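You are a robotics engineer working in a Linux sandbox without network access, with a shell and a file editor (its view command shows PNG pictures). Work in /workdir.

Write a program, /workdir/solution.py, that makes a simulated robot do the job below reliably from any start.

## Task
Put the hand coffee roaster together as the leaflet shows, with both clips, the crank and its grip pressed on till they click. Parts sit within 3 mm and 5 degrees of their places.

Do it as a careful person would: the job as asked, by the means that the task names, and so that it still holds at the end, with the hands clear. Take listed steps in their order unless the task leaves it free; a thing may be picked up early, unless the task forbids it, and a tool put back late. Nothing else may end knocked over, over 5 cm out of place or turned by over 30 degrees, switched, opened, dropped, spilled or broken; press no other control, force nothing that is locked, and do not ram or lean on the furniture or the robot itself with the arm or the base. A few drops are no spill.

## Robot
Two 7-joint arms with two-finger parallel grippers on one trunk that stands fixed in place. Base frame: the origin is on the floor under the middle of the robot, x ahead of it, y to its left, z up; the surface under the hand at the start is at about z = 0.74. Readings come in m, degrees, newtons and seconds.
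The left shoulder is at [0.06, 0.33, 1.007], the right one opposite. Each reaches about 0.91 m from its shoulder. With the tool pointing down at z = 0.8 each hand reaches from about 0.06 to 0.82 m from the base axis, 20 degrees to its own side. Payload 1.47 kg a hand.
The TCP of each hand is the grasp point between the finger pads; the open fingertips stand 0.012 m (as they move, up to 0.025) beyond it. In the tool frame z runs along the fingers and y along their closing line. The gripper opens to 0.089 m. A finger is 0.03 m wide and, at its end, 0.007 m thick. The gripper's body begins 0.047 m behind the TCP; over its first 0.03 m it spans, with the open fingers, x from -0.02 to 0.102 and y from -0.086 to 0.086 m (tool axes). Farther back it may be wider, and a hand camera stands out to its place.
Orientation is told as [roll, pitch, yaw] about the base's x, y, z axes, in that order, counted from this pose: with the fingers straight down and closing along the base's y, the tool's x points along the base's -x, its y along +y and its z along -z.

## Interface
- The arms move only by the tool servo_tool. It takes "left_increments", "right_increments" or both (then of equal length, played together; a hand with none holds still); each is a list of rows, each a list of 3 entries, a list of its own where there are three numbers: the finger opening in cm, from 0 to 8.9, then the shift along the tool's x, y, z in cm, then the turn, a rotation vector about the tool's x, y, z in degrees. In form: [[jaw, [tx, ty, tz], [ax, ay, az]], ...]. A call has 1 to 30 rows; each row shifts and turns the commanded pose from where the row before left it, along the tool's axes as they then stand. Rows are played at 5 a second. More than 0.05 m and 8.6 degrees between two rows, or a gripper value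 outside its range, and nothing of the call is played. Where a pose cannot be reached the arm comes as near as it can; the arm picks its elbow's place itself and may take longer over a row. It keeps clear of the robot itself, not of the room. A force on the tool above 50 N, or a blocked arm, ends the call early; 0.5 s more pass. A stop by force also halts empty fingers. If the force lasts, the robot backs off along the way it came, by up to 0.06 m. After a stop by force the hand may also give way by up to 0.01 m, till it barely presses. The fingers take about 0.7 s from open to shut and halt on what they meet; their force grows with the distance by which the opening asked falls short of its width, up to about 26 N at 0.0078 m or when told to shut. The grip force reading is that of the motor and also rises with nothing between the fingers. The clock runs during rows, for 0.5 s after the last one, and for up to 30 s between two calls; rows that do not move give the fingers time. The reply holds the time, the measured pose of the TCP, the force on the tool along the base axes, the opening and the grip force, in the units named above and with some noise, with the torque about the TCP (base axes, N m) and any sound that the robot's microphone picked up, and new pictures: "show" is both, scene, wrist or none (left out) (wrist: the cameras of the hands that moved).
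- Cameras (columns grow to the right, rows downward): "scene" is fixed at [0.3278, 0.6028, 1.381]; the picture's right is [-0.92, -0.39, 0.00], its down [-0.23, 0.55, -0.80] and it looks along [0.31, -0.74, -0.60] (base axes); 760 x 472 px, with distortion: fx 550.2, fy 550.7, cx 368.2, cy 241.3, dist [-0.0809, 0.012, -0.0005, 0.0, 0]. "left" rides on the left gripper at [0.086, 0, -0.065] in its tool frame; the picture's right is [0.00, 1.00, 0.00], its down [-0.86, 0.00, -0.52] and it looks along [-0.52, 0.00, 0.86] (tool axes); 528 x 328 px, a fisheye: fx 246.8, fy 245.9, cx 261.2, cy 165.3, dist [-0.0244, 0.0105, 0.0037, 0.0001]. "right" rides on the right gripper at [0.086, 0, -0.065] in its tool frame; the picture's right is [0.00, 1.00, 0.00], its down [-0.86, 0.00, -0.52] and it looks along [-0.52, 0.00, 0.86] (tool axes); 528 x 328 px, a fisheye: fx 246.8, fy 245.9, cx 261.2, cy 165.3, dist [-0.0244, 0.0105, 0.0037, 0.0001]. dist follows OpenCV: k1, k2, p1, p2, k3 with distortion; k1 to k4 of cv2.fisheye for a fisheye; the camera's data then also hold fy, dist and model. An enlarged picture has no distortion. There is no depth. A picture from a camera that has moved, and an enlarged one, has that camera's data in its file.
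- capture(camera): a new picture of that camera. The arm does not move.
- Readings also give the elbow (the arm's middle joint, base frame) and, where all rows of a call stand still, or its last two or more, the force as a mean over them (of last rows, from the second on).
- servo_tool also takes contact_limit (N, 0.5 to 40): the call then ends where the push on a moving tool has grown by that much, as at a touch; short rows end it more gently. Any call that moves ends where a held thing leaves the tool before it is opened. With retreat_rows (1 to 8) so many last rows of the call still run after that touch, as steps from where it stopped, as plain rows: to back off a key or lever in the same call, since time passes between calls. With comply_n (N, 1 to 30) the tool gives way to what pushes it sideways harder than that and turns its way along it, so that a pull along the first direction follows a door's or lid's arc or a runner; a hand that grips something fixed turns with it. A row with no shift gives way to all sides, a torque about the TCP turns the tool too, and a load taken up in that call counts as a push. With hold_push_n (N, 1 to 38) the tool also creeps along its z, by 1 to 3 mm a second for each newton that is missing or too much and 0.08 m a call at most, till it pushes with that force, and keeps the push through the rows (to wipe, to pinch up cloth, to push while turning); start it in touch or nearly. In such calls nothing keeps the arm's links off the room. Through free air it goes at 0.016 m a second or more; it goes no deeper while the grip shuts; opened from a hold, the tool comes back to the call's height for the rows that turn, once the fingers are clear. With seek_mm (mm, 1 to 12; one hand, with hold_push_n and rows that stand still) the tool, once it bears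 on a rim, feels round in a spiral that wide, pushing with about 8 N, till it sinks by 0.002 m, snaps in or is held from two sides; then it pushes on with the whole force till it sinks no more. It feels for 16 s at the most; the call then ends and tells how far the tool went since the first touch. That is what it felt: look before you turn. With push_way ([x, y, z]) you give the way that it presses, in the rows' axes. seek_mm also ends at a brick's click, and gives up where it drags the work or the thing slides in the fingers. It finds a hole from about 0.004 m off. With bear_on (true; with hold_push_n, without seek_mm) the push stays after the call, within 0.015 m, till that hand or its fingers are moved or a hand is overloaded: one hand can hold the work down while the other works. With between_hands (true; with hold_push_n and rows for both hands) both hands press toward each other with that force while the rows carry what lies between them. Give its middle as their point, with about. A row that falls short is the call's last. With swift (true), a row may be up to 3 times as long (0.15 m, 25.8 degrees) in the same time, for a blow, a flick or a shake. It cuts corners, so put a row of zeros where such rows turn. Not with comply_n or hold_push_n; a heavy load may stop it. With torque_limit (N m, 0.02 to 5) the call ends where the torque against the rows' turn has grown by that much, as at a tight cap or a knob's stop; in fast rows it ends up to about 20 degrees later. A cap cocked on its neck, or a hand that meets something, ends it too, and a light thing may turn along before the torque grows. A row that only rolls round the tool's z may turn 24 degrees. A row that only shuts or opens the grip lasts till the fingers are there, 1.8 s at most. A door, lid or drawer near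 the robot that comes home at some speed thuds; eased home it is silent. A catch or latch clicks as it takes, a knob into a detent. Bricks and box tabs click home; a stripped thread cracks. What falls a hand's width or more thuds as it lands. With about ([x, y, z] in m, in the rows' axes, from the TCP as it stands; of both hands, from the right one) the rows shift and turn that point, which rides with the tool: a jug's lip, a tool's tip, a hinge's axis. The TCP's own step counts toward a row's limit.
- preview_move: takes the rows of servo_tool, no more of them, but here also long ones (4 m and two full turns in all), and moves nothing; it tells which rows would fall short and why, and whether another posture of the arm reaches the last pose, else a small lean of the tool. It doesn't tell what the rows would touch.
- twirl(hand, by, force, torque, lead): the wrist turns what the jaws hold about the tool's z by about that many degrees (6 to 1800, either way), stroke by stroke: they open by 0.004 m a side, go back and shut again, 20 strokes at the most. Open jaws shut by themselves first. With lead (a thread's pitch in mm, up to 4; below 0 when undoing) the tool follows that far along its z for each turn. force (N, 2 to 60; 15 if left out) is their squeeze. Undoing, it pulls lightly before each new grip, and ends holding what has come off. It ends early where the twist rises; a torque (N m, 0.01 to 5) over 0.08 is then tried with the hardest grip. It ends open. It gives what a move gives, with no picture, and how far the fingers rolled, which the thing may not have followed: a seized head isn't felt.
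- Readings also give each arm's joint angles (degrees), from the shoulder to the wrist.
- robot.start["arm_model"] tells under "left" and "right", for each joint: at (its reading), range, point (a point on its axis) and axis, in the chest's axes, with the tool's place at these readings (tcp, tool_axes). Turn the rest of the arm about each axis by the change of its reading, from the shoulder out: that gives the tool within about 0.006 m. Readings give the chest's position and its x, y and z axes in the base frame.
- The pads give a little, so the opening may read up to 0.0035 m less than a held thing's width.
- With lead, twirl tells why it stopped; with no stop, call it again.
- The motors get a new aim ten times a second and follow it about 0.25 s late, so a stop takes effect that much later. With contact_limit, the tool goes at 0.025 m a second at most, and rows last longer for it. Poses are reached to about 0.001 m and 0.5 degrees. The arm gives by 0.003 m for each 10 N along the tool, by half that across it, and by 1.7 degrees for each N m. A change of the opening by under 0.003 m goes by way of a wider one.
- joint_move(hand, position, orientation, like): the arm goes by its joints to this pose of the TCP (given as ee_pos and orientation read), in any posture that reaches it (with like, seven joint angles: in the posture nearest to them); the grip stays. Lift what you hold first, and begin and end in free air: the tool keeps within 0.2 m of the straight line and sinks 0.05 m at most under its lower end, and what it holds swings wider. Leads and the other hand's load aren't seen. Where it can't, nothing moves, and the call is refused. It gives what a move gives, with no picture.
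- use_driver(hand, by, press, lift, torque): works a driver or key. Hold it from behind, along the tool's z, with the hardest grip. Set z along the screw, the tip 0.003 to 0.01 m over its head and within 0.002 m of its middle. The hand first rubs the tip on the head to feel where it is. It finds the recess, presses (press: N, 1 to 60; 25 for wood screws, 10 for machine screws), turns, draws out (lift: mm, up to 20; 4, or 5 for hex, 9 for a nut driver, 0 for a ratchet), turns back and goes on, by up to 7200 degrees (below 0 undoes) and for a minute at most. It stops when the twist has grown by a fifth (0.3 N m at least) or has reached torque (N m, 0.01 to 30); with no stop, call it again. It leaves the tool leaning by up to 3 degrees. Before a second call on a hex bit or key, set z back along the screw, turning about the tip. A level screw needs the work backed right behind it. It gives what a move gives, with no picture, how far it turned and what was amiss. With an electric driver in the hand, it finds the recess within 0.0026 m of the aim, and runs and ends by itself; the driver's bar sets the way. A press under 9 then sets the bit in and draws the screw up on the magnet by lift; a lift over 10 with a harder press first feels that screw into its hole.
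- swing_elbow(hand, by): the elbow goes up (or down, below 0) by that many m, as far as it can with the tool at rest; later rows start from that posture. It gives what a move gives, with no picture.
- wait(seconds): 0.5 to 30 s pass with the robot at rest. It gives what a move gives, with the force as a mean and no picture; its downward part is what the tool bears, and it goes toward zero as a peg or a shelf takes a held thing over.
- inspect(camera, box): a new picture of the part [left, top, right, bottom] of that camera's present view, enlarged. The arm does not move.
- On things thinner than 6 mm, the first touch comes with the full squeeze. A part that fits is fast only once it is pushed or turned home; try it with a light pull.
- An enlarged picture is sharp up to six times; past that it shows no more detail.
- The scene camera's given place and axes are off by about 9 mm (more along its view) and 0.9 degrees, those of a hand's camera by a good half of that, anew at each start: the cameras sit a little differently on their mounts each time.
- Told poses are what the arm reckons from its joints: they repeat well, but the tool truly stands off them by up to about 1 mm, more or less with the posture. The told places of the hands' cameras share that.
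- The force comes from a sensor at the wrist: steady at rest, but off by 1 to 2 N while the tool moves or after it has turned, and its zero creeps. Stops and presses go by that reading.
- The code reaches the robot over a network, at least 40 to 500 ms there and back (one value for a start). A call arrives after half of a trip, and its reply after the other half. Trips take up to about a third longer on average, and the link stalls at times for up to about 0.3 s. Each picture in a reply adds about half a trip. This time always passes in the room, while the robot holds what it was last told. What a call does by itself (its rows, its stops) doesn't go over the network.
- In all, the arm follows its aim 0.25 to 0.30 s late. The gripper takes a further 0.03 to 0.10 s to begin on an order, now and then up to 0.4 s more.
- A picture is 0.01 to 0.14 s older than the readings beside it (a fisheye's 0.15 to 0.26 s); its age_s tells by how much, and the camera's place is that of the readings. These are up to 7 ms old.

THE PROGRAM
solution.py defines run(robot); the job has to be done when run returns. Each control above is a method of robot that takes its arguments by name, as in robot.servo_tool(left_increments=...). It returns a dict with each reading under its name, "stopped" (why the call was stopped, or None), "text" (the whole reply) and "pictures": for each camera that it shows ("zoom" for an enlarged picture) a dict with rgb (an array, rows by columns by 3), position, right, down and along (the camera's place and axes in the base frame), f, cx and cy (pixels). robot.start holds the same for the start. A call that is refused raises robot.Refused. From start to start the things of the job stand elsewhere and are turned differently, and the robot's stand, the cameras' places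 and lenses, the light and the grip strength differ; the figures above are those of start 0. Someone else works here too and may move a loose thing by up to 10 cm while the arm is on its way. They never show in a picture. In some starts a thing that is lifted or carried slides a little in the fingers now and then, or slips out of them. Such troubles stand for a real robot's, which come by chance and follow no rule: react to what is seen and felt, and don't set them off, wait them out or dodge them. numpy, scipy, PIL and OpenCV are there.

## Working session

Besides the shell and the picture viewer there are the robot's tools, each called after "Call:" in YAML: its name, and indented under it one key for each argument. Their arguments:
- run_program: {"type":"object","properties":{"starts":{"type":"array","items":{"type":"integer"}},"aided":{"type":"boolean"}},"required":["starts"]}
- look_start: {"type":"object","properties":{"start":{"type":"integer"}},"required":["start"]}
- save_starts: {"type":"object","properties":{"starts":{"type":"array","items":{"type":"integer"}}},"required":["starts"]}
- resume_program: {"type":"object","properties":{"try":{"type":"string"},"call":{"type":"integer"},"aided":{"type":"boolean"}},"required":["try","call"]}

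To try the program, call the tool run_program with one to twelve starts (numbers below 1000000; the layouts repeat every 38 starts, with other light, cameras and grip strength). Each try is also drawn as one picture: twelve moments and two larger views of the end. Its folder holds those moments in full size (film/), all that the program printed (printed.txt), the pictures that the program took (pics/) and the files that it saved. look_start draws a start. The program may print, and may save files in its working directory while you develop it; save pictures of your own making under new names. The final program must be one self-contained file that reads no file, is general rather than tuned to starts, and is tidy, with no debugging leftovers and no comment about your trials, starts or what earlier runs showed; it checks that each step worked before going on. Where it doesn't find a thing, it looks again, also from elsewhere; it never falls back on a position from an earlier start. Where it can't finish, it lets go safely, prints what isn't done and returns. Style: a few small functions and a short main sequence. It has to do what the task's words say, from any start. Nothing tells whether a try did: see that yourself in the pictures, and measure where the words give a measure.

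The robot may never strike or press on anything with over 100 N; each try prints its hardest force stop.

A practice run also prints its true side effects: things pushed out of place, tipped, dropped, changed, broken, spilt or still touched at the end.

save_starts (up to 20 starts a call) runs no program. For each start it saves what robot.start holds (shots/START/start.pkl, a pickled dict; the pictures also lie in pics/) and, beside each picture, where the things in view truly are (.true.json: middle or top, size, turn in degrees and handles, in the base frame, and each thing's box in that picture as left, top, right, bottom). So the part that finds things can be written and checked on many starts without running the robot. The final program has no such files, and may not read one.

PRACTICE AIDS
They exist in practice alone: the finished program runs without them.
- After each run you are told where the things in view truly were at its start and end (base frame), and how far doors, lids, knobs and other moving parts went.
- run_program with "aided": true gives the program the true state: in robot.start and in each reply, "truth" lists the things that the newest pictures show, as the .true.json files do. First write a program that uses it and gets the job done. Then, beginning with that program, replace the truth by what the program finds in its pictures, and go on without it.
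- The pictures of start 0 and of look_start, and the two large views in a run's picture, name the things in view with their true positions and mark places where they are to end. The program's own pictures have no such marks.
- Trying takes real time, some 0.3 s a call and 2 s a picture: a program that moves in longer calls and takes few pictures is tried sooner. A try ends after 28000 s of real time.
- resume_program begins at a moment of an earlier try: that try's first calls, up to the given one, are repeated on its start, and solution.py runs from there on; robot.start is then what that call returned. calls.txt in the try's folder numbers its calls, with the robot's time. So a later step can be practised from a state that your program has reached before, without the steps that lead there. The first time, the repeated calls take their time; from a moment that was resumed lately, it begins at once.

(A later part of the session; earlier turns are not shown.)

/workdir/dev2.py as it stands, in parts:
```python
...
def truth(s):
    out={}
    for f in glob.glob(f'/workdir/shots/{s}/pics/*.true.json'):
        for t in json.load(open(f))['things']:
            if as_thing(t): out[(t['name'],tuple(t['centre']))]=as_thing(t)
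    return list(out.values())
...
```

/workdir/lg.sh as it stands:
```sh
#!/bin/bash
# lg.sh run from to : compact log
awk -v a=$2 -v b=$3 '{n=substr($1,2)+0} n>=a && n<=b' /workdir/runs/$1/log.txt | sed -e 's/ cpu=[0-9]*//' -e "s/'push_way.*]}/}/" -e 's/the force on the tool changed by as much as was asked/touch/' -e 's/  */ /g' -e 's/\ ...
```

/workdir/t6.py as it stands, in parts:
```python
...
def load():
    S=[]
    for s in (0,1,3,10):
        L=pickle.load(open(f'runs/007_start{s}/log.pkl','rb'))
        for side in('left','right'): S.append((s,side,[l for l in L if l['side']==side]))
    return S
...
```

```bash
cd /workdir && python3 - <<'E'
import pickle
for s in (5,7):
    T=pickle.load(open(f'runs/011_start{s}/truth.pkl','rb'))
    print(list(T))
    for key in ('roaster crank','steel drum','roaster base'):
        k=[n for n in T if key in n][0]
        out=[];last=None
        for n,c,y,t in T[k]:
            cur=tuple(round(1000*a) for a in c)
            if cur!=last and n>(375 if s==5 else 460): out.append(f'{n}:{cur}')
            last=cur
        print(s,key,' '.join(out))
E
W=170 ./lg.sh 011_start5 380 440 | grep -v "look_at_r"
```

```text
['iron roaster base', 'chaff pan', 'brass burner cup', 'felt wick pad', 'black flame ring', 'snuffer lid', 'copper wind shield', 'red drum stand', 'brass bearing block', 'pierced steel drum', 'black keeper clip', 'roaster crank']
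5 roaster crank 376:(662, -103, 808) 377:(393, -108, 829) 378:(398, -79, 829) 382:(402, -58, 829) 386:(406, -38, 829) 389:(406, -38, 830) 395:(407, -33, 829) 396:(406, -37, 830) 398:(406, -40, 829) 422:(406, -38, 829) 423:(406, -34, 829) 424:(406, -34, 830) 430:(406, -34, 829) 431:(407, -32, 829) 432:(406, -34, 830) 434:(406, -38, 829)
5 steel drum 386:(419, 45, 848) 388:(420, 45, 848) 389:(420, 46, 848) 392:(420, 45, 848) 395:(421, 48, 848) 396:(420, 45, 848) 398:(420, 42, 847) 422:(420, 44, 847) 423:(420, 47, 848) 431:(421, 49, 848) 432:(420, 47, 848) 434:(420, 44, 847)
5 roaster base 
['iron roaster base', 'chaff pan', 'brass burner cup', 'felt wick pad', 'black flame ring', 'snuffer lid', 'copper wind shield', 'red drum stand', 'brass bearing block', 'pierced steel drum', 'black keeper clip', 'roaster crank']
7 roaster crank 461:(437, -136, 828) 462:(438, -137, 828) 465:(442, -115, 829) 469:(445, -96, 829) 470:(445, -95, 829) 471:(445, -94, 829) 472:(445, -95, 829) 478:(446, -92, 829) 479:(445, -93, 830) 480:(446, -93, 830) 481:(445, -97, 829) 505:(446, -93, 830) 506:(445, -92, 830) 507:(446, -92, 830) 508:(446, -93, 830) 514:(447, -91, 829) 515:(446, -93, 830) 517:(446, -96, 829)
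7 steel drum 469:(460, -11, 848) 471:(460, -12, 848) 472:(460, -12, 847) 477:(460, -12, 848) 478:(461, -10, 848) 479:(460, -12, 848) 481:(460, -16, 847) 505:(460, -11, 848) 506:(461, -11, 848) 508:(460, -12, 848) 513:(461, -12, 848) 514:(462, -10, 848) 515:(461, -11, 848) 517:(461, -15, 847)
7 roaster base 
[381 t=719] REG 300 align crank 1 moved [0.1 -0.4 0.3 1.1 -0.1 -0.1] at [398.2 -79.6 829.3] sup 0.66
[381 t=719] GOAL [401.8 -58.5 841.9] [54.5 -64.9 66.4]
[382 t=723] servo r 7 {cl: 6} p [399.1 -75.6 841.9] [-0.2 -78.5 80.3] F [-0.1 -0.1 -0.1] gap 19.9 20.7 
[384 t=723] REG 306 align crank 1 moved [0.1 -0.1 0.1 1.1 -0.1 -0. ] at [402.6 -59.4 828.9] sup 0.66
[384 t=723] GOAL [402. -58.3 841.9] [54.5 -64.9 66.3]
[385 t=726] servo r 2 p [399.2 -75.7 841.7] [1.1 -79. 79. ] F [-0.1 -0.1 -0.2] gap 19.9 21.1 
[386 t=728] servo r 10 {cl: 3.5} p [402.6 -56.1 842.3] [-1.2 -79.2 81.3] F [0.3 -0.5 -0.3] gap 19.9 20.8 
[386 t=728] inserted; hand minus goal [-0.9 -0.2 2.2 0. -0.3 -0.2] clicked False
[387 t=729] servo r 2 {cl: 6} p [402.6 -56.1 842.3] [-1.3 -79.2 81.3] F [0. -0.1 -0.2] gap 19.9 20.9 
[388 t=735] servo l 23 p [308.5 420.7 999.5] [0.3 -0.1 80. ] F [0.1 -0.2 0. ] gap 88.7 0.0 
[389 t=742] servo l 30 p [407.9 120. 927.6] [0.2 -0.2 -129.9] F [0. 0.7 -0.2] gap 64.0 0.1 
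[390 t=744] servo l 8 p [424.8 67.8 915. ] [0.3 -0.1 -100. ] F [0. -0.2 -0.2] gap 64.0 0.0 
[391 t=745] servo l 2 p [424.9 68.6 879.3] [0.1 0. -99.6] F [-0.2 0.1 0. ] gap 64.0 0.1 
[392 t=747] servo l 6 {cl: 5} p [424.7 67.6 857.8] [0. 0. -100.1] F [-0.4 0.4 0. ] gap 64.0 0.1 
[393 t=748] servo l 2 p [424.1 68.5 858.1] [0. -0.1 -100.1] F [0.1 0.3 -0.1] gap 64.0 0.1 
[394 t=750] servo l 2 p [424. 67.9 858. ] [-0.1 -0.1 -100. ] F [-1.8 1.5 0.3] gap 54.7 21.3 
[395 t=753] servo r 10 {cl: 30} p [404.1 -48.4 842.2] [-1.5 -78.8 81.3] F [-3.6 -12.3 1.1] gap 19.9 21.1 heard: snap
[396 t=754] servo r 2 p [405. -42.5 842.8] [-1.5 -78.8 81.4] F [0.1 -0.2 -0.2] gap 23.9 0.0 
[397 t=756] servo r 5 p [395.8 -96.7 842.5] [-1.5 -78.8 81.4] F [0. 0. 0.] gap 23.9 0.0 
[398 t=757] servo l 2 p [424.4 68.3 858. ] [-0.2 -0.1 -99.9] F [-0.3 0.5 0. ] gap 60.0 0.1 
[399 t=758] servo l 5 p [424.5 68. 912.6] [-0.1 -0.1 -99.9] F [-0.4 0. 0.1] gap 60.0 0.0 
[401 t=758] REG 312 check_seated crank 1 moved [-0.2 -0.2 0.1 0.1 0.3 0. ] at [404.9 -42.9 829. ] sup 0.69
[401 t=758] astray [0. 0.6 0. ]
[401 t=758] TRUE crank minus believed [1.1 2.9 0. ] tilt 90 yaw 171 -100
[401 t=758] ===== (15, 'grip')
[401 t=758] plan grip right w 22 grasp [-1.3 -4.7 43.5 13.1 -17. 74.2] posture [534. 41.7 -93.5] [308.3 68. 147.3]
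[402 t=766] servo l 15 p [309.3 420.3 1001. ] [-0.2 0. -44.4] F [-0.2 -0.2 0. ] gap 60.0 0.1 
[403 t=770] servo r 19 p [684.1 -181.4 838.9] [-0.2 -20.3 75.3] F [-0.4 -0.1 0.7] gap 30.0 0.1 
[404 t=770] REG 313 confirm grip 1 moved [1.7 0.9 0.2 0. 0. 0. ] at [686.9 -176.2 758.5] sup 0.53
[405 t=772] servo r 2 p [685.9 -180.8 805.3] [0.3 -20. 75.1] F [-0.3 0.2 0.5] gap 30.0 0.1 
[406 t=773] servo r 6 {cl: 5} p [685.7 -181.2 784.5] [0.2 -20. 74.6] F [0.2 0.3 0.1] gap 30.0 0.0 
[407 t=774] servo r 2 p [685.6 -180.5 783.4] [-0.5 -19.9 75.4] F [0. 0.2 0. ] gap 30.0 0.0 
[408 t=776] servo r 2 p [685.6 -180.5 783.3] [-0.5 -19.9 75.4] F [0.1 -0.1 -0.2] gap 22.0 20.6 
[409 t=777] servo r 4 p [685.4 -180.7 838.2] [-0.5 -19.8 75.4] F [0.1 0. -0.2] gap 22.0 20.7 
[410 t=784] servo r 30 p [444.7 -157.6 844.6] [-54.9 32.5 -164.7] F [-0.4 -0.1 0.3] gap 22.0 20.7 
[411 t=787] servo r 10 p [386.6 -151.5 814.7] [-38.3 65.2 -135.4] F [-0.2 -0.2 0.9] gap 22.0 21.0 
[412 t=788] servo r 3 p [392.3 -123.7 813.1] [-38.4 65.2 -135.5] F [-0.3 -0.1 0.8] gap 22.0 20.6 
[413 t=796] servo l 30 p [286.4 255.9 980.5] [-0.2 0. 177.3] F [-0.3 0.1 0.2] gap 88.7 0.1 
[414 t=803] servo l 30 p [262.9 86.4 958.7] [0. 0.2 41.3] F [-0.2 -0.2 0. ] gap 88.7 0.0 
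[415 t=806] servo l 13 p [251.1 1.3 947.9] [0.3 0. -20. ] F [-0.5 -0.1 0. ] gap 88.7 0.1 
[417 t=806] REG 319 align grip 1 moved [0.1 -0.6 0.6 0.6 -0.1 -0.1] at [395.4 -102.1 809. ] sup 0.60
[417 t=806] GOAL [401. -74.1 813. ] [50.6 62.7 -94. ]
[418 t=810] servo r 8 {cl: 6} p [397. -97.9 813.1] [-36.6 64.8 -133.2] F [0.1 -0.2 0. ] gap 22.0 20.8 
[420 t=810] REG 325 align grip 1 moved [0.1 -0.6 0.8 0.4 -0.1 -0.1] at [400. -76.7 808.8] sup 0.60
[420 t=810] GOAL [400.9 -73.9 812.8] [50.8 62.9 -93.9]
[421 t=813] servo r 2 p [397.2 -98.1 813.1] [-38.2 64.6 -134.7] F [0. 0. 0.1] gap 22.0 20.8 
[422 t=816] servo r 13 {cl: 3.5} p [399.1 -85.8 812.6] [-37.7 65.1 -134.2] F [0. -0.3 0.9] gap 22.0 21.1 STOP stopped in row 8 (right hand): touch; 
[422 t=816] inserted; hand minus goal [-4.4 0.2 -11.3 0.1 0.2 -0.1] clicked False
[423 t=819] servo r 12 {cl: 6} p [401.1 -71. 812.8] [-37.7 65. -134.2] F [-0.1 -0.7 0.2] gap 22.0 20.4 
[424 t=824] servo l 23 p [309.7 420.4 1000. ] [0. 0. 79.6] F [-0.4 0.3 0. ] gap 88.7 0.0 
[425 t=831] servo l 30 p [409.4 121.3 924.5] [-0.2 0. -129.4] F [-0.6 0.3 0.1] gap 64.0 0.1 
[426 t=833] servo l 8 p [426.2 69.9 912.3] [-0.2 0. -99.2] F [-0.3 0. 0.1] gap 64.0 0.1 
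[427 t=834] servo l 2 p [423.4 69. 878.4] [0.2 0.2 -99.2] F [-0.7 -0.2 0. ] gap 64.0 0.0 
[428 t=836] servo l 6 {cl: 5} p [424.3 68.7 857.7] [-0.2 -0.1 -99.2] F [0.2 0.2 -0.4] gap 64.0 0.0 
[429 t=837] servo l 2 p [424.3 69.5 857.6] [0.3 0.2 -99.2] F [0.2 -0.1 -0.1] gap 64.0 0.0 
[430 t=839] servo l 2 p [424.4 69.5 857.7] [0.3 0.1 -99.2] F [-0.1 0. -0.2] gap 54.7 21.2 
[431 t=841] servo r 10 {cl: 30} p [402.3 -67.1 812.5] [-37.7 64.8 -134.4] F [-5.3 -16.3 4.6] gap 22.0 20.8 heard: snap
[432 t=843] servo r 2 p [402.7 -58.7 812.5] [-37.7 64.8 -134.4] F [-0.1 0.1 0.1] gap 26.0 0.0 
[433 t=844] servo r 5 p [393.5 -112.6 812.9] [-37.7 64.8 -134.5] F [-0.1 0.1 0. ] gap 26.0 0.1 
[434 t=846] servo l 2 p [424.5 69.2 857.9] [0.3 0.1 -99.2] F [0.1 0.1 -0.2] gap 60.0 0.0 
[435 t=848] servo l 5 p [424.5 69.5 912.5] [0.3 0.1 -99.2] F [0. 0.3 -0.3] gap 60.0 0.0 
[437 t=848] REG 331 check_seated grip 1 moved [-0.5 0.6 0.6 0. -0. 0. ] at [403.1 -51.3 809.2] sup 0.57
[437 t=848] astray [-0.4 -0. 0. ]
[437 t=848] END
```

```bash
cd /workdir && python3 - <<'E'
import pickle,json,glob,numpy as np
seen=set()
for f in glob.glob('shots/5/pics/*.true.json'):
    for t in json.load(open(f))['things']:
        if t['name'] not in seen: seen.add(t['name']);print({k:v for k,v in t.items() if k!='box'})
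for s in (3,4,5,7,9,15,16,18,19):
    T=pickle.load(open(f'runs/011_start{s}/truth.pkl','rb'))
    B=T['iron roaster base'];
    def rel(n,c):
        b=[x for x in B if x[0]<=n][-1];a=np.radians(b[2]);d=1000*(np.array(c)-b[1]);return (round(d[0]*np.cos(a)+d[1]*np.sin(a),1),round(-d[0]*np.sin(a)+d[1]*np.cos(a),1),round(1000*c[2]-740))
    out=[];last=None
    for n,c,y,t in T['pierced steel drum']:
        if .84<c[2]<.85 and c!=last: out.append(f'{n}:{rel(n,c)[0]}');last=c
    print(s,' '.join(out))
    for k in T:
        if any(w in k for w in('stand','bearing','clip','crank')):
            n=T[k][-1][0];print('     ',k.split()[-1],[(tuple(map(float,rel(n,c))),t) for m,c,y,t in T[k] if m==n],end='')
    print()
E
grep -h "TRUE drum" runs/011_*/log.txt | cut -c1-120
```

```text
{'name': 'iron roaster base', 'centre': [0.466, 0.103, 0.754], 'size': [0.16, 0.094, 0.028], 'yaw': 60.0, 'tilt': 0, 'foot_top_z': [0.74, 0.768]}
{'name': 'chaff pan', 'centre': [0.694, 0.044, 0.751], 'size': [0.103, 0.058, 0.022], 'yaw': 74.0, 'tilt': 0, 'foot_top_z': [0.74, 0.762]}
{'name': 'brass burner cup', 'centre': [0.5, -0.095, 0.754], 'size': [0.044, 0.044, 0.028], 'yaw': 50.0, 'tilt': 0, 'foot_top_z': [0.74, 0.768]}
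{'name': 'felt wick pad', 'centre': [0.669, 0.297, 0.748], 'size': [0.033, 0.033, 0.017], 'yaw': 3.0, 'tilt': 0, 'foot_top_z': [0.74, 0.757]}
{'name': 'black flame ring', 'centre': [0.544, 0.245, 0.747], 'size': [0.044, 0.044, 0.014], 'yaw': -115.0, 'tilt': 0, 'foot_top_z': [0.74, 0.754]}
{'name': 'snuffer lid', 'centre': [0.628, 0.243, 0.751], 'size': [0.03, 0.03, 0.022], 'yaw': 4.0, 'tilt': 0, 'foot_top_z': [0.74, 0.762]}
{'name': 'copper wind shield', 'centre': [0.686, 0.199, 0.772], 'size': [0.104, 0.003, 0.052], 'yaw': -88.0, 'tilt': 0, 'foot_top_z': [0.746, 0.798]}
{'name': 'red drum stand', 'centre': [0.762, 0.201, 0.802], 'size': [0.072, 0.008, 0.112], 'yaw': -88.0, 'tilt': 0, 'foot_top_z': [0.746, 0.858]}
{'name': 'brass bearing block', 'centre': [0.44, -0.186, 0.748], 'size': [0.03, 0.015, 0.016], 'yaw': -158.0, 'tilt': 0, 'foot_top_z': [0.74, 0.756]}
{'name': 'pierced steel drum', 'centre': [0.755, -0.144, 0.773], 'size': [0.056, 0.056, 0.165], 'yaw': -174.0, 'tilt': 90, 'foot_top_z': [0.742, 0.804]}
{'name': 'black keeper clip', 'centre': [0.619, 0.12, 0.749], 'size': [0.044, 0.016, 0.018], 'yaw': 65.0, 'tilt': 0, 'foot_top_z': [0.74, 0.758]}
{'name': 'roaster crank', 'centre': [0.662, -0.103, 0.753], 'size': [0.056, 0.02, 0.026], 'yaw': -43.0, 'tilt': 0, 'foot_top_z': [0.74, 0.766]}
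3 333:8.0 334:8.0 355:7.0 356:8.0 402:7.0 403:8.0 425:3.0 433:1.0 434:4.0 435:3.0 436:8.0 457:4.0 458:2.0 459:3.0 464:3.0 465:1.0 466:4.0 468:6.0
      stand [((-63.0, 0.0, 66.0), 1), ((63.0, -0.0, 66.0), 0)]      block [((-64.0, 0.0, 106.0), 0), ((62.0, 1.0, 106.0), 0)]      clip [((63.0, -0.0, 123.0), 0), ((-64.0, 0.0, 123.0), 1)]      crank [((89.0, -0.0, 89.0), 90)]
4 417:9.0 493:7.0 494:4.0 498:4.0 501:5.0 502:1.0 503:4.0 505:7.0 527:2.0 530:2.0 534:2.0 535:0.0 536:3.0 538:6.0
      stand [((-62.0, 0.0, 66.0), 1), ((63.0, -0.0, 66.0), 0)]      block [((62.0, 1.0, 106.0), 0), ((-64.0, -1.0, 106.0), 0)]      clip [((-119.0, 358.0, 9.0), 0), ((-64.0, 0.0, 123.0), 1)]      crank [((89.0, 1.0, 89.0), 90)]
5 315:9.2 316:9.0 336:8.1 337:9.0 341:10.0 342:9.0 363:10.0 364:9.0 386:5.1 388:4.9 389:3.9 392:4.9 395:1.8 396:4.9 398:7.9 422:5.9 423:3.0 431:0.8 432:3.0 434:5.9
      stand [((-61.8, -0.7, 66.0), 1), ((62.8, 0.9, 66.0), 0)]      block [((-64.0, -0.1, 106.0), 0), ((61.8, 0.7, 106.0), 0)]      clip [((62.8, 0.9, 123.0), 0), ((-64.0, -0.1, 123.0), 1)]      crank [((89.1, 1.5, 89.0), 90)]
7 390:7.1 391:7.9 413:6.9 414:7.9 434:8.1 435:7.9 469:2.0 471:3.0 472:3.0 477:3.0 478:0.8 479:3.0 481:6.9 505:2.0 506:1.8 508:3.0 513:2.8 514:0.6 515:1.8 517:5.7
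      stand [((-63.1, 1.1, 66.0), 1), ((61.8, 0.7, 66.0), 0)]      block [((-64.1, 0.9, 106.0), 0), ((61.8, 0.7, 106.0), 0)]      clip [((-64.1, 0.9, 123.0), 1), ((61.8, 0.7, 123.0), 0)]      crank [((88.1, 1.3, 89.0), 90)]
9 313:9.2 314:10.2 335:9.2 336:10.2 357:9.2 358:10.2 362:8.2 363:9.2 397:5.1 398:6.1 399:4.9 404:5.1 405:1.3 406:6.1 407:3.3 408:5.3
      stand [((-63.0, -0.1, 66.0), 1), ((61.8, -0.7, 66.0), 0)]      block [((61.0, 0.4, 106.0), 0), ((-63.8, 1.1, 106.0), 0)]      clip [((61.8, -0.7, 123.0), 0), ((-64.9, 0.3, 123.0), 1)]      crank [((88.3, -0.3, 89.0), 90)]
15 440:9.2 461:8.2 462:9.2 505:6.1 506:5.1 507:5.1 513:4.9 514:0.8 515:6.1 516:5.1 517:8.1 541:3.0 550:0.8 551:3.9 553:5.9
      stand [((-63.0, 0.1, 66.0), 1), ((61.8, 0.7, 66.0), 0)]      block [((61.8, 0.7, 106.0), 0), ((-64.0, -0.1, 106.0), 0)]      clip [((-64.0, -0.1, 123.0), 1), ((62.8, 0.9, 123.0), 0)]      crank [((88.1, 1.3, 89.0), 90)]
16 405:9.2 406:9.2 431:8.2 432:9.2 488:7.3 489:5.1 495:5.3 496:2.4 497:6.3 499:8.4 522:2.4 523:2.2 524:2.4 531:1.2 532:2.2 533:2.4 534:5.3
      stand [((-62.2, 0.9, 66.0), 1), ((62.4, 0.0, 66.0), 0)]      block [((61.4, 0.2, 106.0), 0), ((-64.1, 1.4, 106.0), 0)]      clip [((62.4, 0.0, 123.0), 0), ((-63.3, 0.2, 123.0), 1)]      crank [((88.1, 0.7, 89.0), 90)]
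18 436:10.0 437:10.0 477:9.0 478:8.0 484:9.0 492:8.0 505:5.0 506:3.0 514:1.1 515:3.0 517:7.0
      stand [((-62.0, 0.2, 66.0), 0), ((62.0, -0.2, 66.0), 0)]      block [((62.1, 0.8, 106.0), 0), ((-62.0, 1.2, 106.0), 0)]      clip [((-32.4, -95.9, 9.0), 0), ((62.0, -0.2, 123.0), 0)]      crank [((90.1, 0.9, 89.0), 90)]
19 341:8.2 342:9.4 362:8.2 363:9.4 383:7.3 384:9.4 405:3.1 407:4.1 413:1.4 414:4.1 416:8.2 439:2.2 441:3.1 448:1.2 449:3.1 451:6.1
      stand [((-62.2, 0.9, 66.0), 1), ((62.4, 0.0, 66.0), 0)]      block [((62.4, 0.0, 106.0), 0), ((-63.1, 1.2, 106.0), 0)]      clip [((62.4, 0.0, 123.0), 0), ((-63.1, 1.2, 123.0), 1)]      crank [((88.8, -0.5, 89.0), 90)]
[444 t=921 cpu=100]   TRUE drum minus believed [-0.3  0.1  0.4] tilt 0 yaw -100 -100
[409 t=704 cpu=107]   TRUE drum minus believed [0.  1.1 0.4] tilt 0 yaw -78 -78
[440 t=850 cpu=105]   TRUE drum minus believed [0.  0.9 0.4] tilt 0 yaw -88 -88
[345 t=639 cpu=91]   TRUE drum minus believed [0.5 0.2 0.4] tilt 0 yaw -78 -78
[337 t=623 cpu=82]   TRUE drum minus believed [-1.7  2.2  0.4] tilt 0 yaw -90 -90
[421 t=924 cpu=97]   TRUE drum minus believed [-0.1  0.4  0.4] tilt 0 yaw -90 -90
[319 t=589 cpu=80]   TRUE drum minus believed [-0.3  0.7  0.4] tilt 0 yaw -100 -100
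[394 t=734 cpu=92]   TRUE drum minus believed [0.4 0.6 0.4] tilt 0 yaw -101 -100
[430 t=873 cpu=107]   TRUE drum minus believed [ 2.9 18.2  0.4] tilt 0 yaw 80 -100
[317 t=627 cpu=79]   TRUE drum minus believed [-0.2 -0.7  0.4] tilt 0 yaw -79 -80
```

```bash
cd /workdir && cat > judge.py <<'E'
import pickle,sys,glob,numpy as np
# judge.py run-prefix : final true offsets of each part from its place (aided runs)
NOM={'chaff pan':[(0,0,21)],'brass burner cup':[(0,0,28)],'felt wick pad':[(0,0,25.5)],'black flame ring':[(0,0,43)],'snuffer lid':[(0,0,55)],
'red drum stand':[(62,0,66),(-62,0,66)],'copper wind shield':[(0,35.4,36),(0,-35.4,36)],'brass bearing block':[(62,0,106),(-62,0,106)],'pierced steel drum':[(9.5,0,107)],
'black keeper clip':[(62,0,122.5),(-62,0,122.5)],'roaster crank':[(92,0,89)]}
def last(T,k): n=T[k][-1][0];return [x for x in T[k] if x[0]==n]
for d in sorted(glob.glob(f'/workdir/runs/{sys.argv[1]}_start*'),key=lambda d:int(d.split('start')[-1])):
    try: T=pickle.load(open(d+'/truth.pkl','rb'))
    except Exception: continue
    row=[]
    for k,ps in NOM.items():
        for n,c,y,t in last(T,k) if k in T else []:
            b=[x for x in T['iron roaster base'] if x[0]<=n][-1];a=np.radians(b[2]);v=1000*(np.array(c)-b[1])
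            r=np.array([v[0]*np.cos(a)+v[1]*np.sin(a),-v[0]*np.sin(a)+v[1]*np.cos(a),1000*c[2]-740]);e=min((r-p for p in ps),key=np.linalg.norm)
            row.append(f"{k.split()[-1][:5]} {np.linalg.norm(e):.1f}"+('!' if np.linalg.norm(e)>2.5 else ''))
    print(d.split('start')[-1].rjust(2),' '.join(row))
E
python3 judge.py 011; ls runs/011_start5; tail -c 1500 runs/011_start5/printed.txt
```

```text
 3 pan 1.4 cup 2.8! pad 3.6! ring 3.6! lid 3.7! stand 1.0 stand 1.0 shiel 1.6 shiel 0.4 block 2.0 block 1.0 drum 3.5! clip 1.1 clip 2.1 crank 3.0!
 4 pan 1.0 cup 1.0 pad 2.1 ring 2.0 lid 2.2 stand 0.0 stand 1.0 shiel 0.4 shiel 371.0! block 1.0 block 2.2 drum 3.5! clip 379.9! clip 2.1 crank 3.2!
 5 pan 1.0 cup 1.0 pad 0.5 ring 2.2 lid 2.2 stand 0.8 stand 1.2 shiel 0.2 shiel 0.2 block 2.0 block 0.8 drum 3.7! clip 1.3 clip 2.0 crank 3.3!
 7 pan 1.0 cup 2.0 pad 2.1 ring 3.0! lid 3.2! stand 1.6 stand 0.8 shiel 0.2 shiel 0.9 block 2.3 block 0.8 drum 4.3! clip 2.4 clip 0.9 crank 4.1!
 8 pan 1.0 cup 1.0 pad 1.1 ring 2.2 lid 2.2 stand 0.8 stand 0.2 shiel 0.9 shiel 0.2 block 0.8 block 0.8 drum 17.6! clip 0.9 clip 0.9 crank 121.8!
 9 pan 1.0 cup 2.2 pad 2.1 ring 2.2 lid 3.3! stand 1.0 stand 0.8 shiel 1.2 shiel 1.2 block 1.1 block 2.1 drum 4.4! clip 0.9 clip 3.0! crank 3.7!
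14 pan 266.7! cup 5.7! pad 6.4! ring 6.5! lid 7.1! stand 9.8! stand 0.5 shiel 0.7 shiel 0.3 block 186.6! block 240.1! drum 295.5! clip 196.0! clip 168.4! crank 158.7!
15 pan 1.0 cup 1.0 pad 1.5 ring 1.4 lid 1.7 stand 1.0 stand 0.8 shiel 1.2 shiel 236.2! block 0.8 block 2.0 drum 3.7! clip 2.0 clip 1.3 crank 4.1!
16 pan 1.4 cup 2.0 pad 1.1 ring 2.0 lid 3.2! stand 1.0 stand 0.4 shiel 0.7 shiel 0.5 block 0.7 block 2.5! drum 4.3! clip 0.6 clip 1.4 crank 4.0!
17 pan 1.0 cup 1.4 pad 1.5 ring 0.0 lid 1.4 stand 237.6! stand 245.7! shiel 150.6! shiel 177.3! block 172.2! block 266.6! drum 387.8! clip 130.6! clip 127.2! crank 217.2!
18 pan 1.0 cup 1.4 pad 1.1 ring 1.0 lid 1.7 stand 0.2 stand 0.2 shiel 0.7 shiel 227.1! block 0.8 block 1.2 drum 2.6! clip 151.5! clip 0.5 crank 2.1
19 pan 2.2 cup 3.2! pad 3.2! ring 3.2! lid 3.3! stand 1.0 stand 0.4 shiel 0.5 shiel 0.9 block 0.4 block 1.6 drum 3.4! clip 0.6 clip 1.7 crank 3.2!
calls.pkl
calls.txt
film
film.png
log.txt
pics
printed.txt
reg001.jpg
reg002.jpg
reg003.jpg
reg004.jpg
reg005.jpg
reg006.jpg
reg007.jpg
reg008.jpg
reg009.jpg
reg010.jpg
reg011.jpg
reg016.jpg
reg017.jpg
reg022.jpg
reg023.jpg
reg028.jpg
reg029.jpg
reg030.jpg
reg035.jpg
reg036.jpg
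reg041.jpg
reg042.jpg
reg047.jpg
reg048.jpg
reg049.jpg
reg054.jpg
reg055.jpg
reg060.jpg
reg061.jpg
reg066.jpg
reg067.jpg
reg068.jpg
reg073.jpg
reg074.jpg
reg079.jpg
reg080.jpg
reg085.jpg
reg086.jpg
reg087.jpg
reg092.jpg
reg093.jpg
reg098.jpg
reg099.jpg
reg104.jpg
reg105.jpg
reg106.jpg
reg111.jpg
reg112.jpg
reg117.jpg
reg118.jpg
reg123.jpg
reg124.jpg
reg125.jpg
reg130.jpg
reg131.jpg
reg136.jpg
reg137.jpg
reg142.jpg
reg143.jpg
reg144.jpg
reg149.jpg
reg150.jpg
reg155.jpg
reg156.jpg
reg161.jpg
reg162.jpg
reg167.jpg
reg168.jpg
reg173.jpg
reg174.jpg
reg175.jpg
reg180.jpg
reg181.jpg
reg186.jpg
reg187.jpg
reg192.jpg
reg193.jpg
reg194.jpg
reg199.jpg
reg200.jpg
reg205.jpg
reg206.jpg
reg211.jpg
reg212.jpg
reg213.jpg
reg218.jpg
reg219.jpg
reg224.jpg
reg225.jpg
reg230.jpg
reg231.jpg
reg232.jpg
reg237.jpg
reg238.jpg
reg243.jpg
reg244.jpg
reg249.jpg
reg250.jpg
reg251.jpg
reg256.jpg
reg257.jpg
reg262.jpg
reg263.jpg
reg268.jpg
reg269.jpg
reg274.jpg
reg275.jpg
reg276.jpg
reg281.jpg
reg282.jpg
reg287.jpg
reg288.jpg
reg293.jpg
reg294.jpg
reg295.jpg
reg300.jpg
reg301.jpg
reg306.jpg
reg307.jpg
reg312.jpg
reg313.jpg
reg314.jpg
reg319.jpg
reg320.jpg
reg325.jpg
reg326.jpg
reg331.jpg
solution.py
state0057.pkl
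state0078.pkl
state0099.pkl
state0120.pkl
state0141.pkl
state0162.pkl
state0183.pkl
state0204.pkl
state0235.pkl
state0256.pkl
state0277.pkl
state0298.pkl
state0319.pkl
state0345.pkl
state0367.pkl
state0401.pkl
truth.pkl
views.pkl
```

```bash
cd /workdir && sed -i "s/(0,0,21)/(0,0,22)/;s/(0,0,28)/(0,0,29)/;s/(0,0,25.5)/(0,0,26.5)/;s/(0,0,43)/(0,0,44)/;s/(0,0,55)/(0,0,56)/" judge.py && python3 - <<'E'
import pickle,numpy as np,re
for s in (3,4,5,7,8,9,15,16,17,18,19):
    T=pickle.load(open(f'runs/011_start{s}/truth.pkl','rb'));row=[]
    for k in ('chaff pan','brass burner cup','felt wick pad','black flame ring','snuffer lid'):
        n,c,y,t=T[k][-1];b=[x for x in T['iron roaster base'] if x[0]<=n][-1];v=1000*(np.array(c)-b[1])
        row.append(f"{v[0]:.0f},{v[1]:.0f},{1000*c[2]-740:.0f}")
    L=open(f'runs/011_start{s}/log.txt').read()
    print(s,' | '.join(row),'   astray',' '.join(re.sub(r'\s+',' ',m) for m in re.findall(r'astray (\[[^\]]*\])',L)[:5]))
E
grep -h "inserted" runs/011_start{3,19}/log.txt | cut -c1-120 | sed -n '1,5p;17,21p'; W=170 ./lg.sh 011_start3 60 106 | grep -v "look_at_r" | grep -A7 "3.5}" | head -30
```

```text
3 1,-1,21 | 2,-2,28 | 2,-3,26 | 3,-2,43 | 2,-3,54    astray [0.6 0.2 0. ] [1.6 0.2 0. ] [ 3.1 -0.4 0. ] [1.4 0.7 0. ] [1.9 0.5 0. ]
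4 -1,0,21 | -1,0,28 | -2,0,26 | -2,0,43 | -2,0,54    astray [ 0.1 -0.1 0. ] [-0.3 -0.2 0. ] [ 0.2 -0.4 0. ] [-0.3 -0.3 0. ] [0.1 0. 0. ]
5 1,0,21 | 1,0,28 | 0,0,26 | 2,-1,43 | 2,0,54    astray [-0.3 0.3 0. ] [-0.7 0.2 0. ] [-1.2 -0.6 0. ] [-0.7 0.4 0. ] [-0.8 0.6 0. ]
7 1,0,21 | 2,0,28 | 2,0,26 | 3,0,43 | 3,0,54    astray [-0.6 -0. 0. ] [-0.5 0.3 0. ] [-0.6 0.6 0. ] [-0.3 0.3 0. ] [-0.2 0.8 0. ]
8 1,0,21 | 1,0,28 | 1,0,26 | 2,-1,43 | 2,0,54    astray [-0.6 0.4 0. ] [0.1 1. 0. ] [-0.2 0.8 0. ] [0.2 1. 0. ] [-0.1 1.5 0. ]
9 1,0,21 | 2,-1,28 | 2,0,26 | 2,-1,43 | 3,-1,54    astray [ 0.6 -0.5 0. ] [ 0.8 -1.2 0. ] [ 0.3 -1. 0. ] [ 1. -1.1 0. ] [ 0.8 -0.9 0. ]
15 -1,0,21 | -1,0,28 | -1,-1,26 | -1,-1,43 | -1,-1,54    astray [-0.4 -0.1 0. ] [-0.2 0.7 0. ] [-0. 1.1 0. ] [0. 1. 0.] [-0.3 1.4 0. ]
16 1,-1,21 | 2,0,28 | 1,0,26 | 2,0,43 | 3,0,54    astray [0.4 0. 0. ] [ 0.1 -0.1 0. ] [-0.1 -0.2 0. ] [0.1 0.1 0. ] [ 0. -0.3 0. ]
17 0,-1,21 | -1,-1,28 | -1,-1,26 | 0,0,43 | 0,-1,54    astray [ 0.7 -0.5 0. ] [ 0.7 -0.8 0. ] [ 0.9 -0.4 0. ] [ 0.5 -0.9 0. ] [ 0.7 -0.7 0. ]
18 -1,0,21 | -1,-1,28 | 0,-1,26 | 0,-1,43 | -1,-1,54    astray [-0.1 0.4 0. ] [0.5 0.4 0. ] [0.6 0.7 0. ] [0.7 0.5 0. ] [0.7 0.1 0. ]
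19 2,-1,21 | 3,-1,28 | 3,-1,26 | 3,-1,43 | 3,-1,54    astray [ 0.4 -0.1 0. ] [0.3 0.1 0. ] [0.5 0.4 0. ] [0.3 0.2 0. ] [ 0.6 -0. 0. ]
[74 t=151 cpu=17]   inserted; hand minus goal [-0.9  0.4  0.1 -0.3 -0.3 -0.1] clicked False
[95 t=188 cpu=23]   inserted; hand minus goal [ 0.2  0.9 -0.5  0.2 -0.1  0.2] clicked False
[116 t=220 cpu=27]   inserted; hand minus goal [-0.9  0.2 -0.2  0.   0.2 -0. ] clicked False
[137 t=254 cpu=32]   inserted; hand minus goal [-0.1 -0.8  0.2 -0.2  0.1 -0.1] clicked False
[160 t=304 cpu=36]   inserted; hand minus goal [1.2 0.1 0.2 0.3 0.1 0.1] clicked False
[68 t=147 cpu=19]   inserted; hand minus goal [ 0.2 -0.3  0.2  0.1  0.2 -0. ] clicked False
[90 t=191 cpu=25]   inserted; hand minus goal [ 0.3 -0.2 -0.4 -0.4 -0.3 -0. ] clicked False
[111 t=224 cpu=29]   inserted; hand minus goal [-0.1  0.4 -0.1 -0.1  0.2  0. ] clicked False
[132 t=262 cpu=34]   inserted; hand minus goal [ 0.1  0.7 -0.2 -0.  -0.2  0.4] clicked False
[167 t=322 cpu=39]   inserted; hand minus goal [-0.1 -0.4 -1.  -0.1 -0.1  0. ] clicked False
[74 t=151] servo l 12 {cl: 3.5} p [470.6 17.9 791. ] [-0.2 0.1 -90.1] F [-0.3 0.4 0.3] gap 58.0 25.9 STOP stopped in row 12 (left hand): touch; 
[74 t=151] inserted; hand minus goal [-0.9 0.4 0.1 -0.3 -0.3 -0.1] clicked False
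[75 t=152] servo l 2 p [470.6 17.8 791. ] [-0.2 0.1 -90.1] F [0. 0.1 0. ] gap 62.3 0.1 
[76 t=154] servo l 5 p [470. 18.2 846.1] [-0.2 0.1 -90.1] F [-0.1 -0.1 -0.2] gap 62.3 0.1 
[78 t=154] REG 28 check_seated chaff pan 1 moved [0.2 -0.6 -0.2 0. -0.3 0. ] at [470.1 18.4 760.8] sup 0.61
[78 t=154] astray [0.6 0.2 0. ]
[78 t=154] TRUE chaff pan minus believed [-0.1 0.6 0. ] tilt 0 yaw -90 -90
[78 t=154] ===== (1, 'burner cup')
--
[95 t=188] servo l 8 {cl: 3.5} p [469.5 17.6 788.4] [-0.1 -0.5 179.8] F [0.1 0.3 0. ] gap 43.9 25.3 STOP stopped in row 7 (left hand): touch; 
[95 t=188] inserted; hand minus goal [0.2 0.9 -0.5 0.2 -0.1 0.2] clicked False
[96 t=190] servo l 2 p [469.5 17.7 788.4] [-0.1 -0.5 179.8] F [-0.1 0.2 0. ] gap 48.1 0.2 
[97 t=191] servo l 5 p [468.7 18.1 843.3] [-0.1 -0.5 179.8] F [0. 0.4 0. ] gap 48.1 0.1 
[99 t=191] REG 47 check_seated burner cup 1 moved [-0. -1. -0.1 -0.1 -0.2 -0. ] at [470.1 17.3 767.9] sup 0.77
[99 t=191] astray [1.6 0.2 0. ]
[99 t=191] TRUE burner cup minus believed [-0.1 0.7 0. ] tilt 0 yaw 90 -90
[99 t=191] ===== (2, 'wick')
```

```bash
cd /workdir && sed -i "s/(0,0,22)/(0,0,21)/;s/(0,0,29)/(0,0,28)/;s/(0,0,26.5)/(0,0,25.5)/;s/(0,0,44)/(0,0,43)/;s/(0,0,56)/(0,0,54.5)/" judge.py && python3 - <<'E'
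import pickle,numpy as np,re,glob
for s in (3,4,5,7,8,9,15,16,17,18,19):
    T=pickle.load(open(f'runs/011_start{s}/truth.pkl','rb'));row=[]
    for f in sorted(glob.glob(f'runs/011_start{s}/state*.pkl'))[:8]:
        S=pickle.load(open(f,'rb'));b=[x for x in T['iron roaster base'] if x[0]<=S['n']][-1]
        v=1000*np.array(b[1])[:2]-S['things'][0][1][:2,3];row.append(f'{v[0]:.1f},{v[1]:.1f}')
    L=open(f'runs/011_start{s}/log.txt').read()
    print(s,'base true-believed',' | '.join(row));print('      parts',' '.join(re.sub(r'\s+',' ',m) for m in re.findall(r'minus believed (\[[^\]]*\])',L)[:5]), ''.join(m[0] for m in re.findall(r'plan [a-z ]*? (left|right)',L))[:8])
E
```

```text
3 base true-believed -0.7,0.0 | 0.1,1.0 | 0.1,1.0 | 0.2,1.1 | -0.5,0.7 | -0.2,0.7 | 0.3,0.8 | 0.5,1.2
      parts [-0.1 0.6 0. ] [-0.1 0.7 0. ] [0.6 0.2 0.5] [-0.2 0.1 0. ] [-0.7 -0.4 -0.4] rlllrlll
4 base true-believed -0.1,0.3 | 0.7,0.5 | 0.4,-0.4 | 0.3,-0.4 | 0.3,-0.2 | 0.5,-0.4 | 0.7,-0.1 | 0.7,-0.0
      parts [0.8 0.6 0. ] [-0.3 -0.7 0. ] [-0.3 -0.1 0.5] [-0.4 -0.5 0. ] [ 0.4 -0.2 -0.4] rrllllll
5 base true-believed 0.1,0.2 | 0.7,0.6 | 0.5,0.1 | 0.6,0.9 | 0.7,0.9 | 0.6,0.9 | 0.1,0.8 | 0.2,1.1
      parts [0.3 0.3 0. ] [ 0.2 -0.5 0. ] [-0. 0.6 0.5] [1.1 0.4 0. ] [ 0.9 0.2 -0.4] llrlllll
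7 base true-believed -0.8,-0.9 | -0.6,-0.9 | -0.8,-0.7 | -0.7,-0.6 | -0.6,-0.8 | -0.9,-0.3 | -1.3,-0.5 | -0.9,0.0
      parts [-0.7 -0.5 0. ] [-0.2 -0.2 0. ] [-0.4 -0.1 0.5] [ 0.1 -1. 0. ] [-0.7 -0.4 -0.4] lrrrlrrl
8 base true-believed 0.7,0.0 | 1.0,-0.3 | 1.1,0.2 | 0.7,0.9 | 1.3,-0.2 | 0.0,1.0 | -0.7,2.0 | 0.9,-0.0
      parts [0.5 0.2 0. ] [0.2 0.4 0. ] [-0.2 0.8 0.5] [0.3 0.2 0. ] [-0.4 1.2 -0.4] rllrllrl
9 base true-believed 0.8,-1.1 | 0.2,-0.1 | 0.6,0.1 | -0.1,-0.3 | 0.2,0.0 | 0.1,-0.0 | -0.1,-0.3 | -0.1,0.1
      parts [-0.4 0.6 0. ] [0.6 0.1 0. ] [-0.2 0.2 0.5] [0.1 0.1 0. ] [ 0.8 -1.1 -0.4] llllllll
15 base true-believed -0.4,-0.3 | -0.3,-0.1 | -0.3,0.1 | -0.4,0.3 | -0.6,0.3 | -0.5,-0.0 | -0.4,0.1 | -0.3,-0.6
      parts [-0.4 -0.4 0. ] [-1. -0. 0.] [-0.5 0.5 0.5] [-0.6 -0.5 0. ] [ 0.1 -0.1 -0.4] rrlrrlll
16 base true-believed -0.2,-1.1 | 0.4,0.2 | 0.8,-0.6 | -0.3,0.5 | 0.8,-0.4 | 0.7,-0.3 | 0.7,0.0 | 0.7,-0.7
      parts [ 0.3 -0.4 0. ] [ 0.9 -0.5 0. ] [-0. 0.5 0.5] [ 1.6 -1.3 0. ] [-0. -1.3 -0.4] rlrlllll
17 base true-believed 0.4,0.7 | 0.4,0.4 | 0.1,0.7 | 0.7,1.1 | 0.8,0.5 | 0.7,0.6
      parts [-0. -0. 0.] [0.1 0.2 0. ] [0.2 0.9 0.5] [ 0.8 -0.1 0. ] [ 0.5 0.2 -0.4] rrrllll
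18 base true-believed -0.5,0.5 | 0.1,0.5 | 0.3,0.8 | 0.4,0.9 | -0.7,0.9 | -0.6,1.0 | 0.2,0.9 | 0.2,0.2
      parts [0.7 0.4 0. ] [-0.2 0.3 0. ] [0.6 0.5 0.5] [-1.3 1.6 0. ] [ 0.3 1.6 -0.4] lllrrlll
19 base true-believed -1.3,-0.7 | -0.4,0.2 | -0.7,-0.1 | -0.6,0.2 | -0.6,-0.3 | -0.1,0.2 | -1.0,0.0 | -0.1,0.1
      parts [-0.4 -0.4 0. ] [0.2 0.1 0. ] [-0.1 0.6 0.5] [ 0.2 -2. 0. ] [ 0.8 -1.2 -0.4] rrrlrrll
```

```bash
cd /workdir && python3 - <<'E'
import pickle,numpy as np,re,glob
for s in (5,7,16,19):
    T=pickle.load(open(f'runs/011_start{s}/truth.pkl','rb'))
    L=open(f'runs/011_start{s}/log.txt').read()
    print(s,' '.join(f'{a}:{b[:6]}' for a,b in re.findall(r'\[(\d+) t=[^\n]*===== \(\d+, \'([a-z ]*)',L)))
    for k in ('iron roaster base','chaff pan','black flame ring','snuffer lid'):
        out=[];last=None
        for n,c,y,t in T[k]:
            cur=(round(1000*c[0]),round(1000*c[1]))
            if cur!=last and np.hypot(*(np.array(c[:2])-T['iron roaster base'][-1][1][:2]))<.01: out.append(f'{n}:{cur[0]},{cur[1]}')
            last=cur
        print('   ',k[-5:],' '.join(out[-12:]),'last',T[k][-1][0])
E
```

```text
5 57:chaff  78:burner 99:wick 120:flame  141:snuffe 162:stand 183:stand 204:wind s 235:wind s 256:bearin 277:bearin 298:drum 319:clip 345:clip 367:crank 401:grip
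     base 44:420,49 45:420,51 46:419,50 47:420,50 last 437
    f pan 66:420,50 67:421,50 68:420,50 70:419,49 73:420,50 232:419,50 253:421,50 last 437
     ring 129:420,49 130:420,50 137:421,50 232:417,51 253:422,49 last 437
    r lid 150:420,49 154:421,50 157:420,50 158:421,50 232:417,51 253:422,50 last 437
7 57:chaff  95:burner 117:wick 138:flame  173:snuffe 194:stand 215:stand 236:wind s 257:wind s 330:bearin 352:bearin 373:drum 394:clip 417:clip 438:crank 484:grip
     base 44:460,-9 last 520
    f pan 77:460,-9 85:461,-11 86:460,-10 87:461,-13 90:461,-8 91:460,-8 327:461,-9 last 520
     ring 161:460,-10 165:461,-9 168:460,-8 169:461,-9 254:458,-8 291:459,-8 327:463,-9 last 520
    r lid 182:461,-8 183:460,-8 186:461,-9 254:459,-8 327:463,-9 last 520
16 44:chaff  65:burner 87:wick 108:flame  129:snuffe 150:stand 235:stand 261:wind s 292:wind s 325:bearin 347:bearin 388:drum 409:clip 435:clip 456:crank 502:grip
     base 0:495,-22 last 537
    f pan 53:497,-20 57:495,-23 289:494,-23 322:496,-23 last 537
     ring 117:495,-23 121:495,-22 125:496,-23 146:495,-23 289:493,-23 322:497,-22 last 537
    r lid 138:494,-22 142:495,-23 145:494,-23 289:493,-23 322:498,-22 last 537
19 44:chaff  72:burner 94:wick 115:flame  136:snuffe 171:stand 193:stand 214:wind s 250:wind s 281:bearin 302:bearin 324:drum 345:clip 366:clip 387:crank 419:grip
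     base 0:544,-75 last 454
    f pan 53:546,-73 54:546,-74 55:546,-73 56:546,-74 59:548,-75 62:550,-78 63:549,-78 67:545,-76 68:544,-76 278:546,-76 last 454
     ring 124:545,-76 128:544,-75 131:544,-76 132:545,-77 247:542,-77 278:547,-76 last 454
    r lid 159:545,-75 163:544,-77 166:546,-77 167:545,-77 247:543,-77 278:547,-76 last 454
```

```bash
cd /workdir && W=170 ./lg.sh 011_start5 228 234 | grep -v "REG";  W=170 ./lg.sh 011_start19 244 249 | grep -v "REG"; grep -A3 -B1 "^232\| 232 " runs/011_start5/calls.txt | cut -c1-250 | head; python3 - <<'E'
import pickle
C=pickle.load(open('/workdir/runs/011_start5/calls.pkl','rb'))
print([c for c in C if c[0]==232])
E
```

```text
[229 t=423] GOAL [454.3 41.6 808.5] [6.8 -8.7 80.5]
[230 t=426] servo l 2 p [454.6 41.2 831.1] [-0.4 -9.6 80.3] F [0. 0.2 -0.3] gap 2.9 18.1 
[231 t=429] servo l 12 {cl: 3.5} p [454.3 41.6 809.1] [-0.5 -10.3 81.1] F [-1.1 0.2 0. ] gap 3.2 17.6 STOP stopped in row 12 (left hand): touch; 
[231 t=429] inserted; hand minus goal [-0.2 0.3 -0.1 0. -0.2 -0.3] clicked False
[232 t=430] servo l 2 p [454.3 41.7 809.1] [-0.4 -10.4 81. ] F [-0.1 -0.3 -0.3] gap 7.6 0.0 
[233 t=432] servo l 5 p [453.7 41.9 863.8] [-0.4 -10.4 81. ] F [-0.3 -0.1 -0.1] gap 7.6 0.1 
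[244 t=452] GOAL [578.1 -64. 811.4] [-9.4 7.6 101. ]
[245 t=455] servo l 2 p [577.6 -64. 833.8] [-0.1 10.5 101.5] F [-0.3 0.3 -1.1] gap 2.6 25.5 
[246 t=458] servo l 12 {cl: 3.5} p [578.3 -64.7 812.5] [-0.1 10.4 101.5] F [0.3 0.1 0.5] gap 2.6 25.0 STOP stopped in row 12 (left hand): touch; 
[246 t=458] inserted; hand minus goal [1. -0.3 -0.2 0. -0.2 -0.2] clicked False
[247 t=460] servo l 2 p [578.4 -64.6 812.4] [-0.1 10.4 101.5] F [0. -0.1 0.1] gap 7.6 0.0 
[248 t=461] servo l 5 p [578.6 -64.4 867.9] [-0.1 10.4 101.5] F [0. 0.2 0.2] gap 7.6 0.0 
231 429.4 s servo_tool
232 430.4 s servo_tool
233 432.1 s servo_tool
234 432.2 s inspect
235 432.5 s inspect
[(232, 'servo_tool', 'left', [[0.7, [0.0, 0.0, 0.0], [0.0, 0.0, 0.0]], [0.7, [0.0, 0.0, 0.0], [0.0, 0.0, 0.0]]], {}, None, array([0.4543, 0.0417, 0.8091]), array([ -0.4, -10.4,  81. ]))]
```

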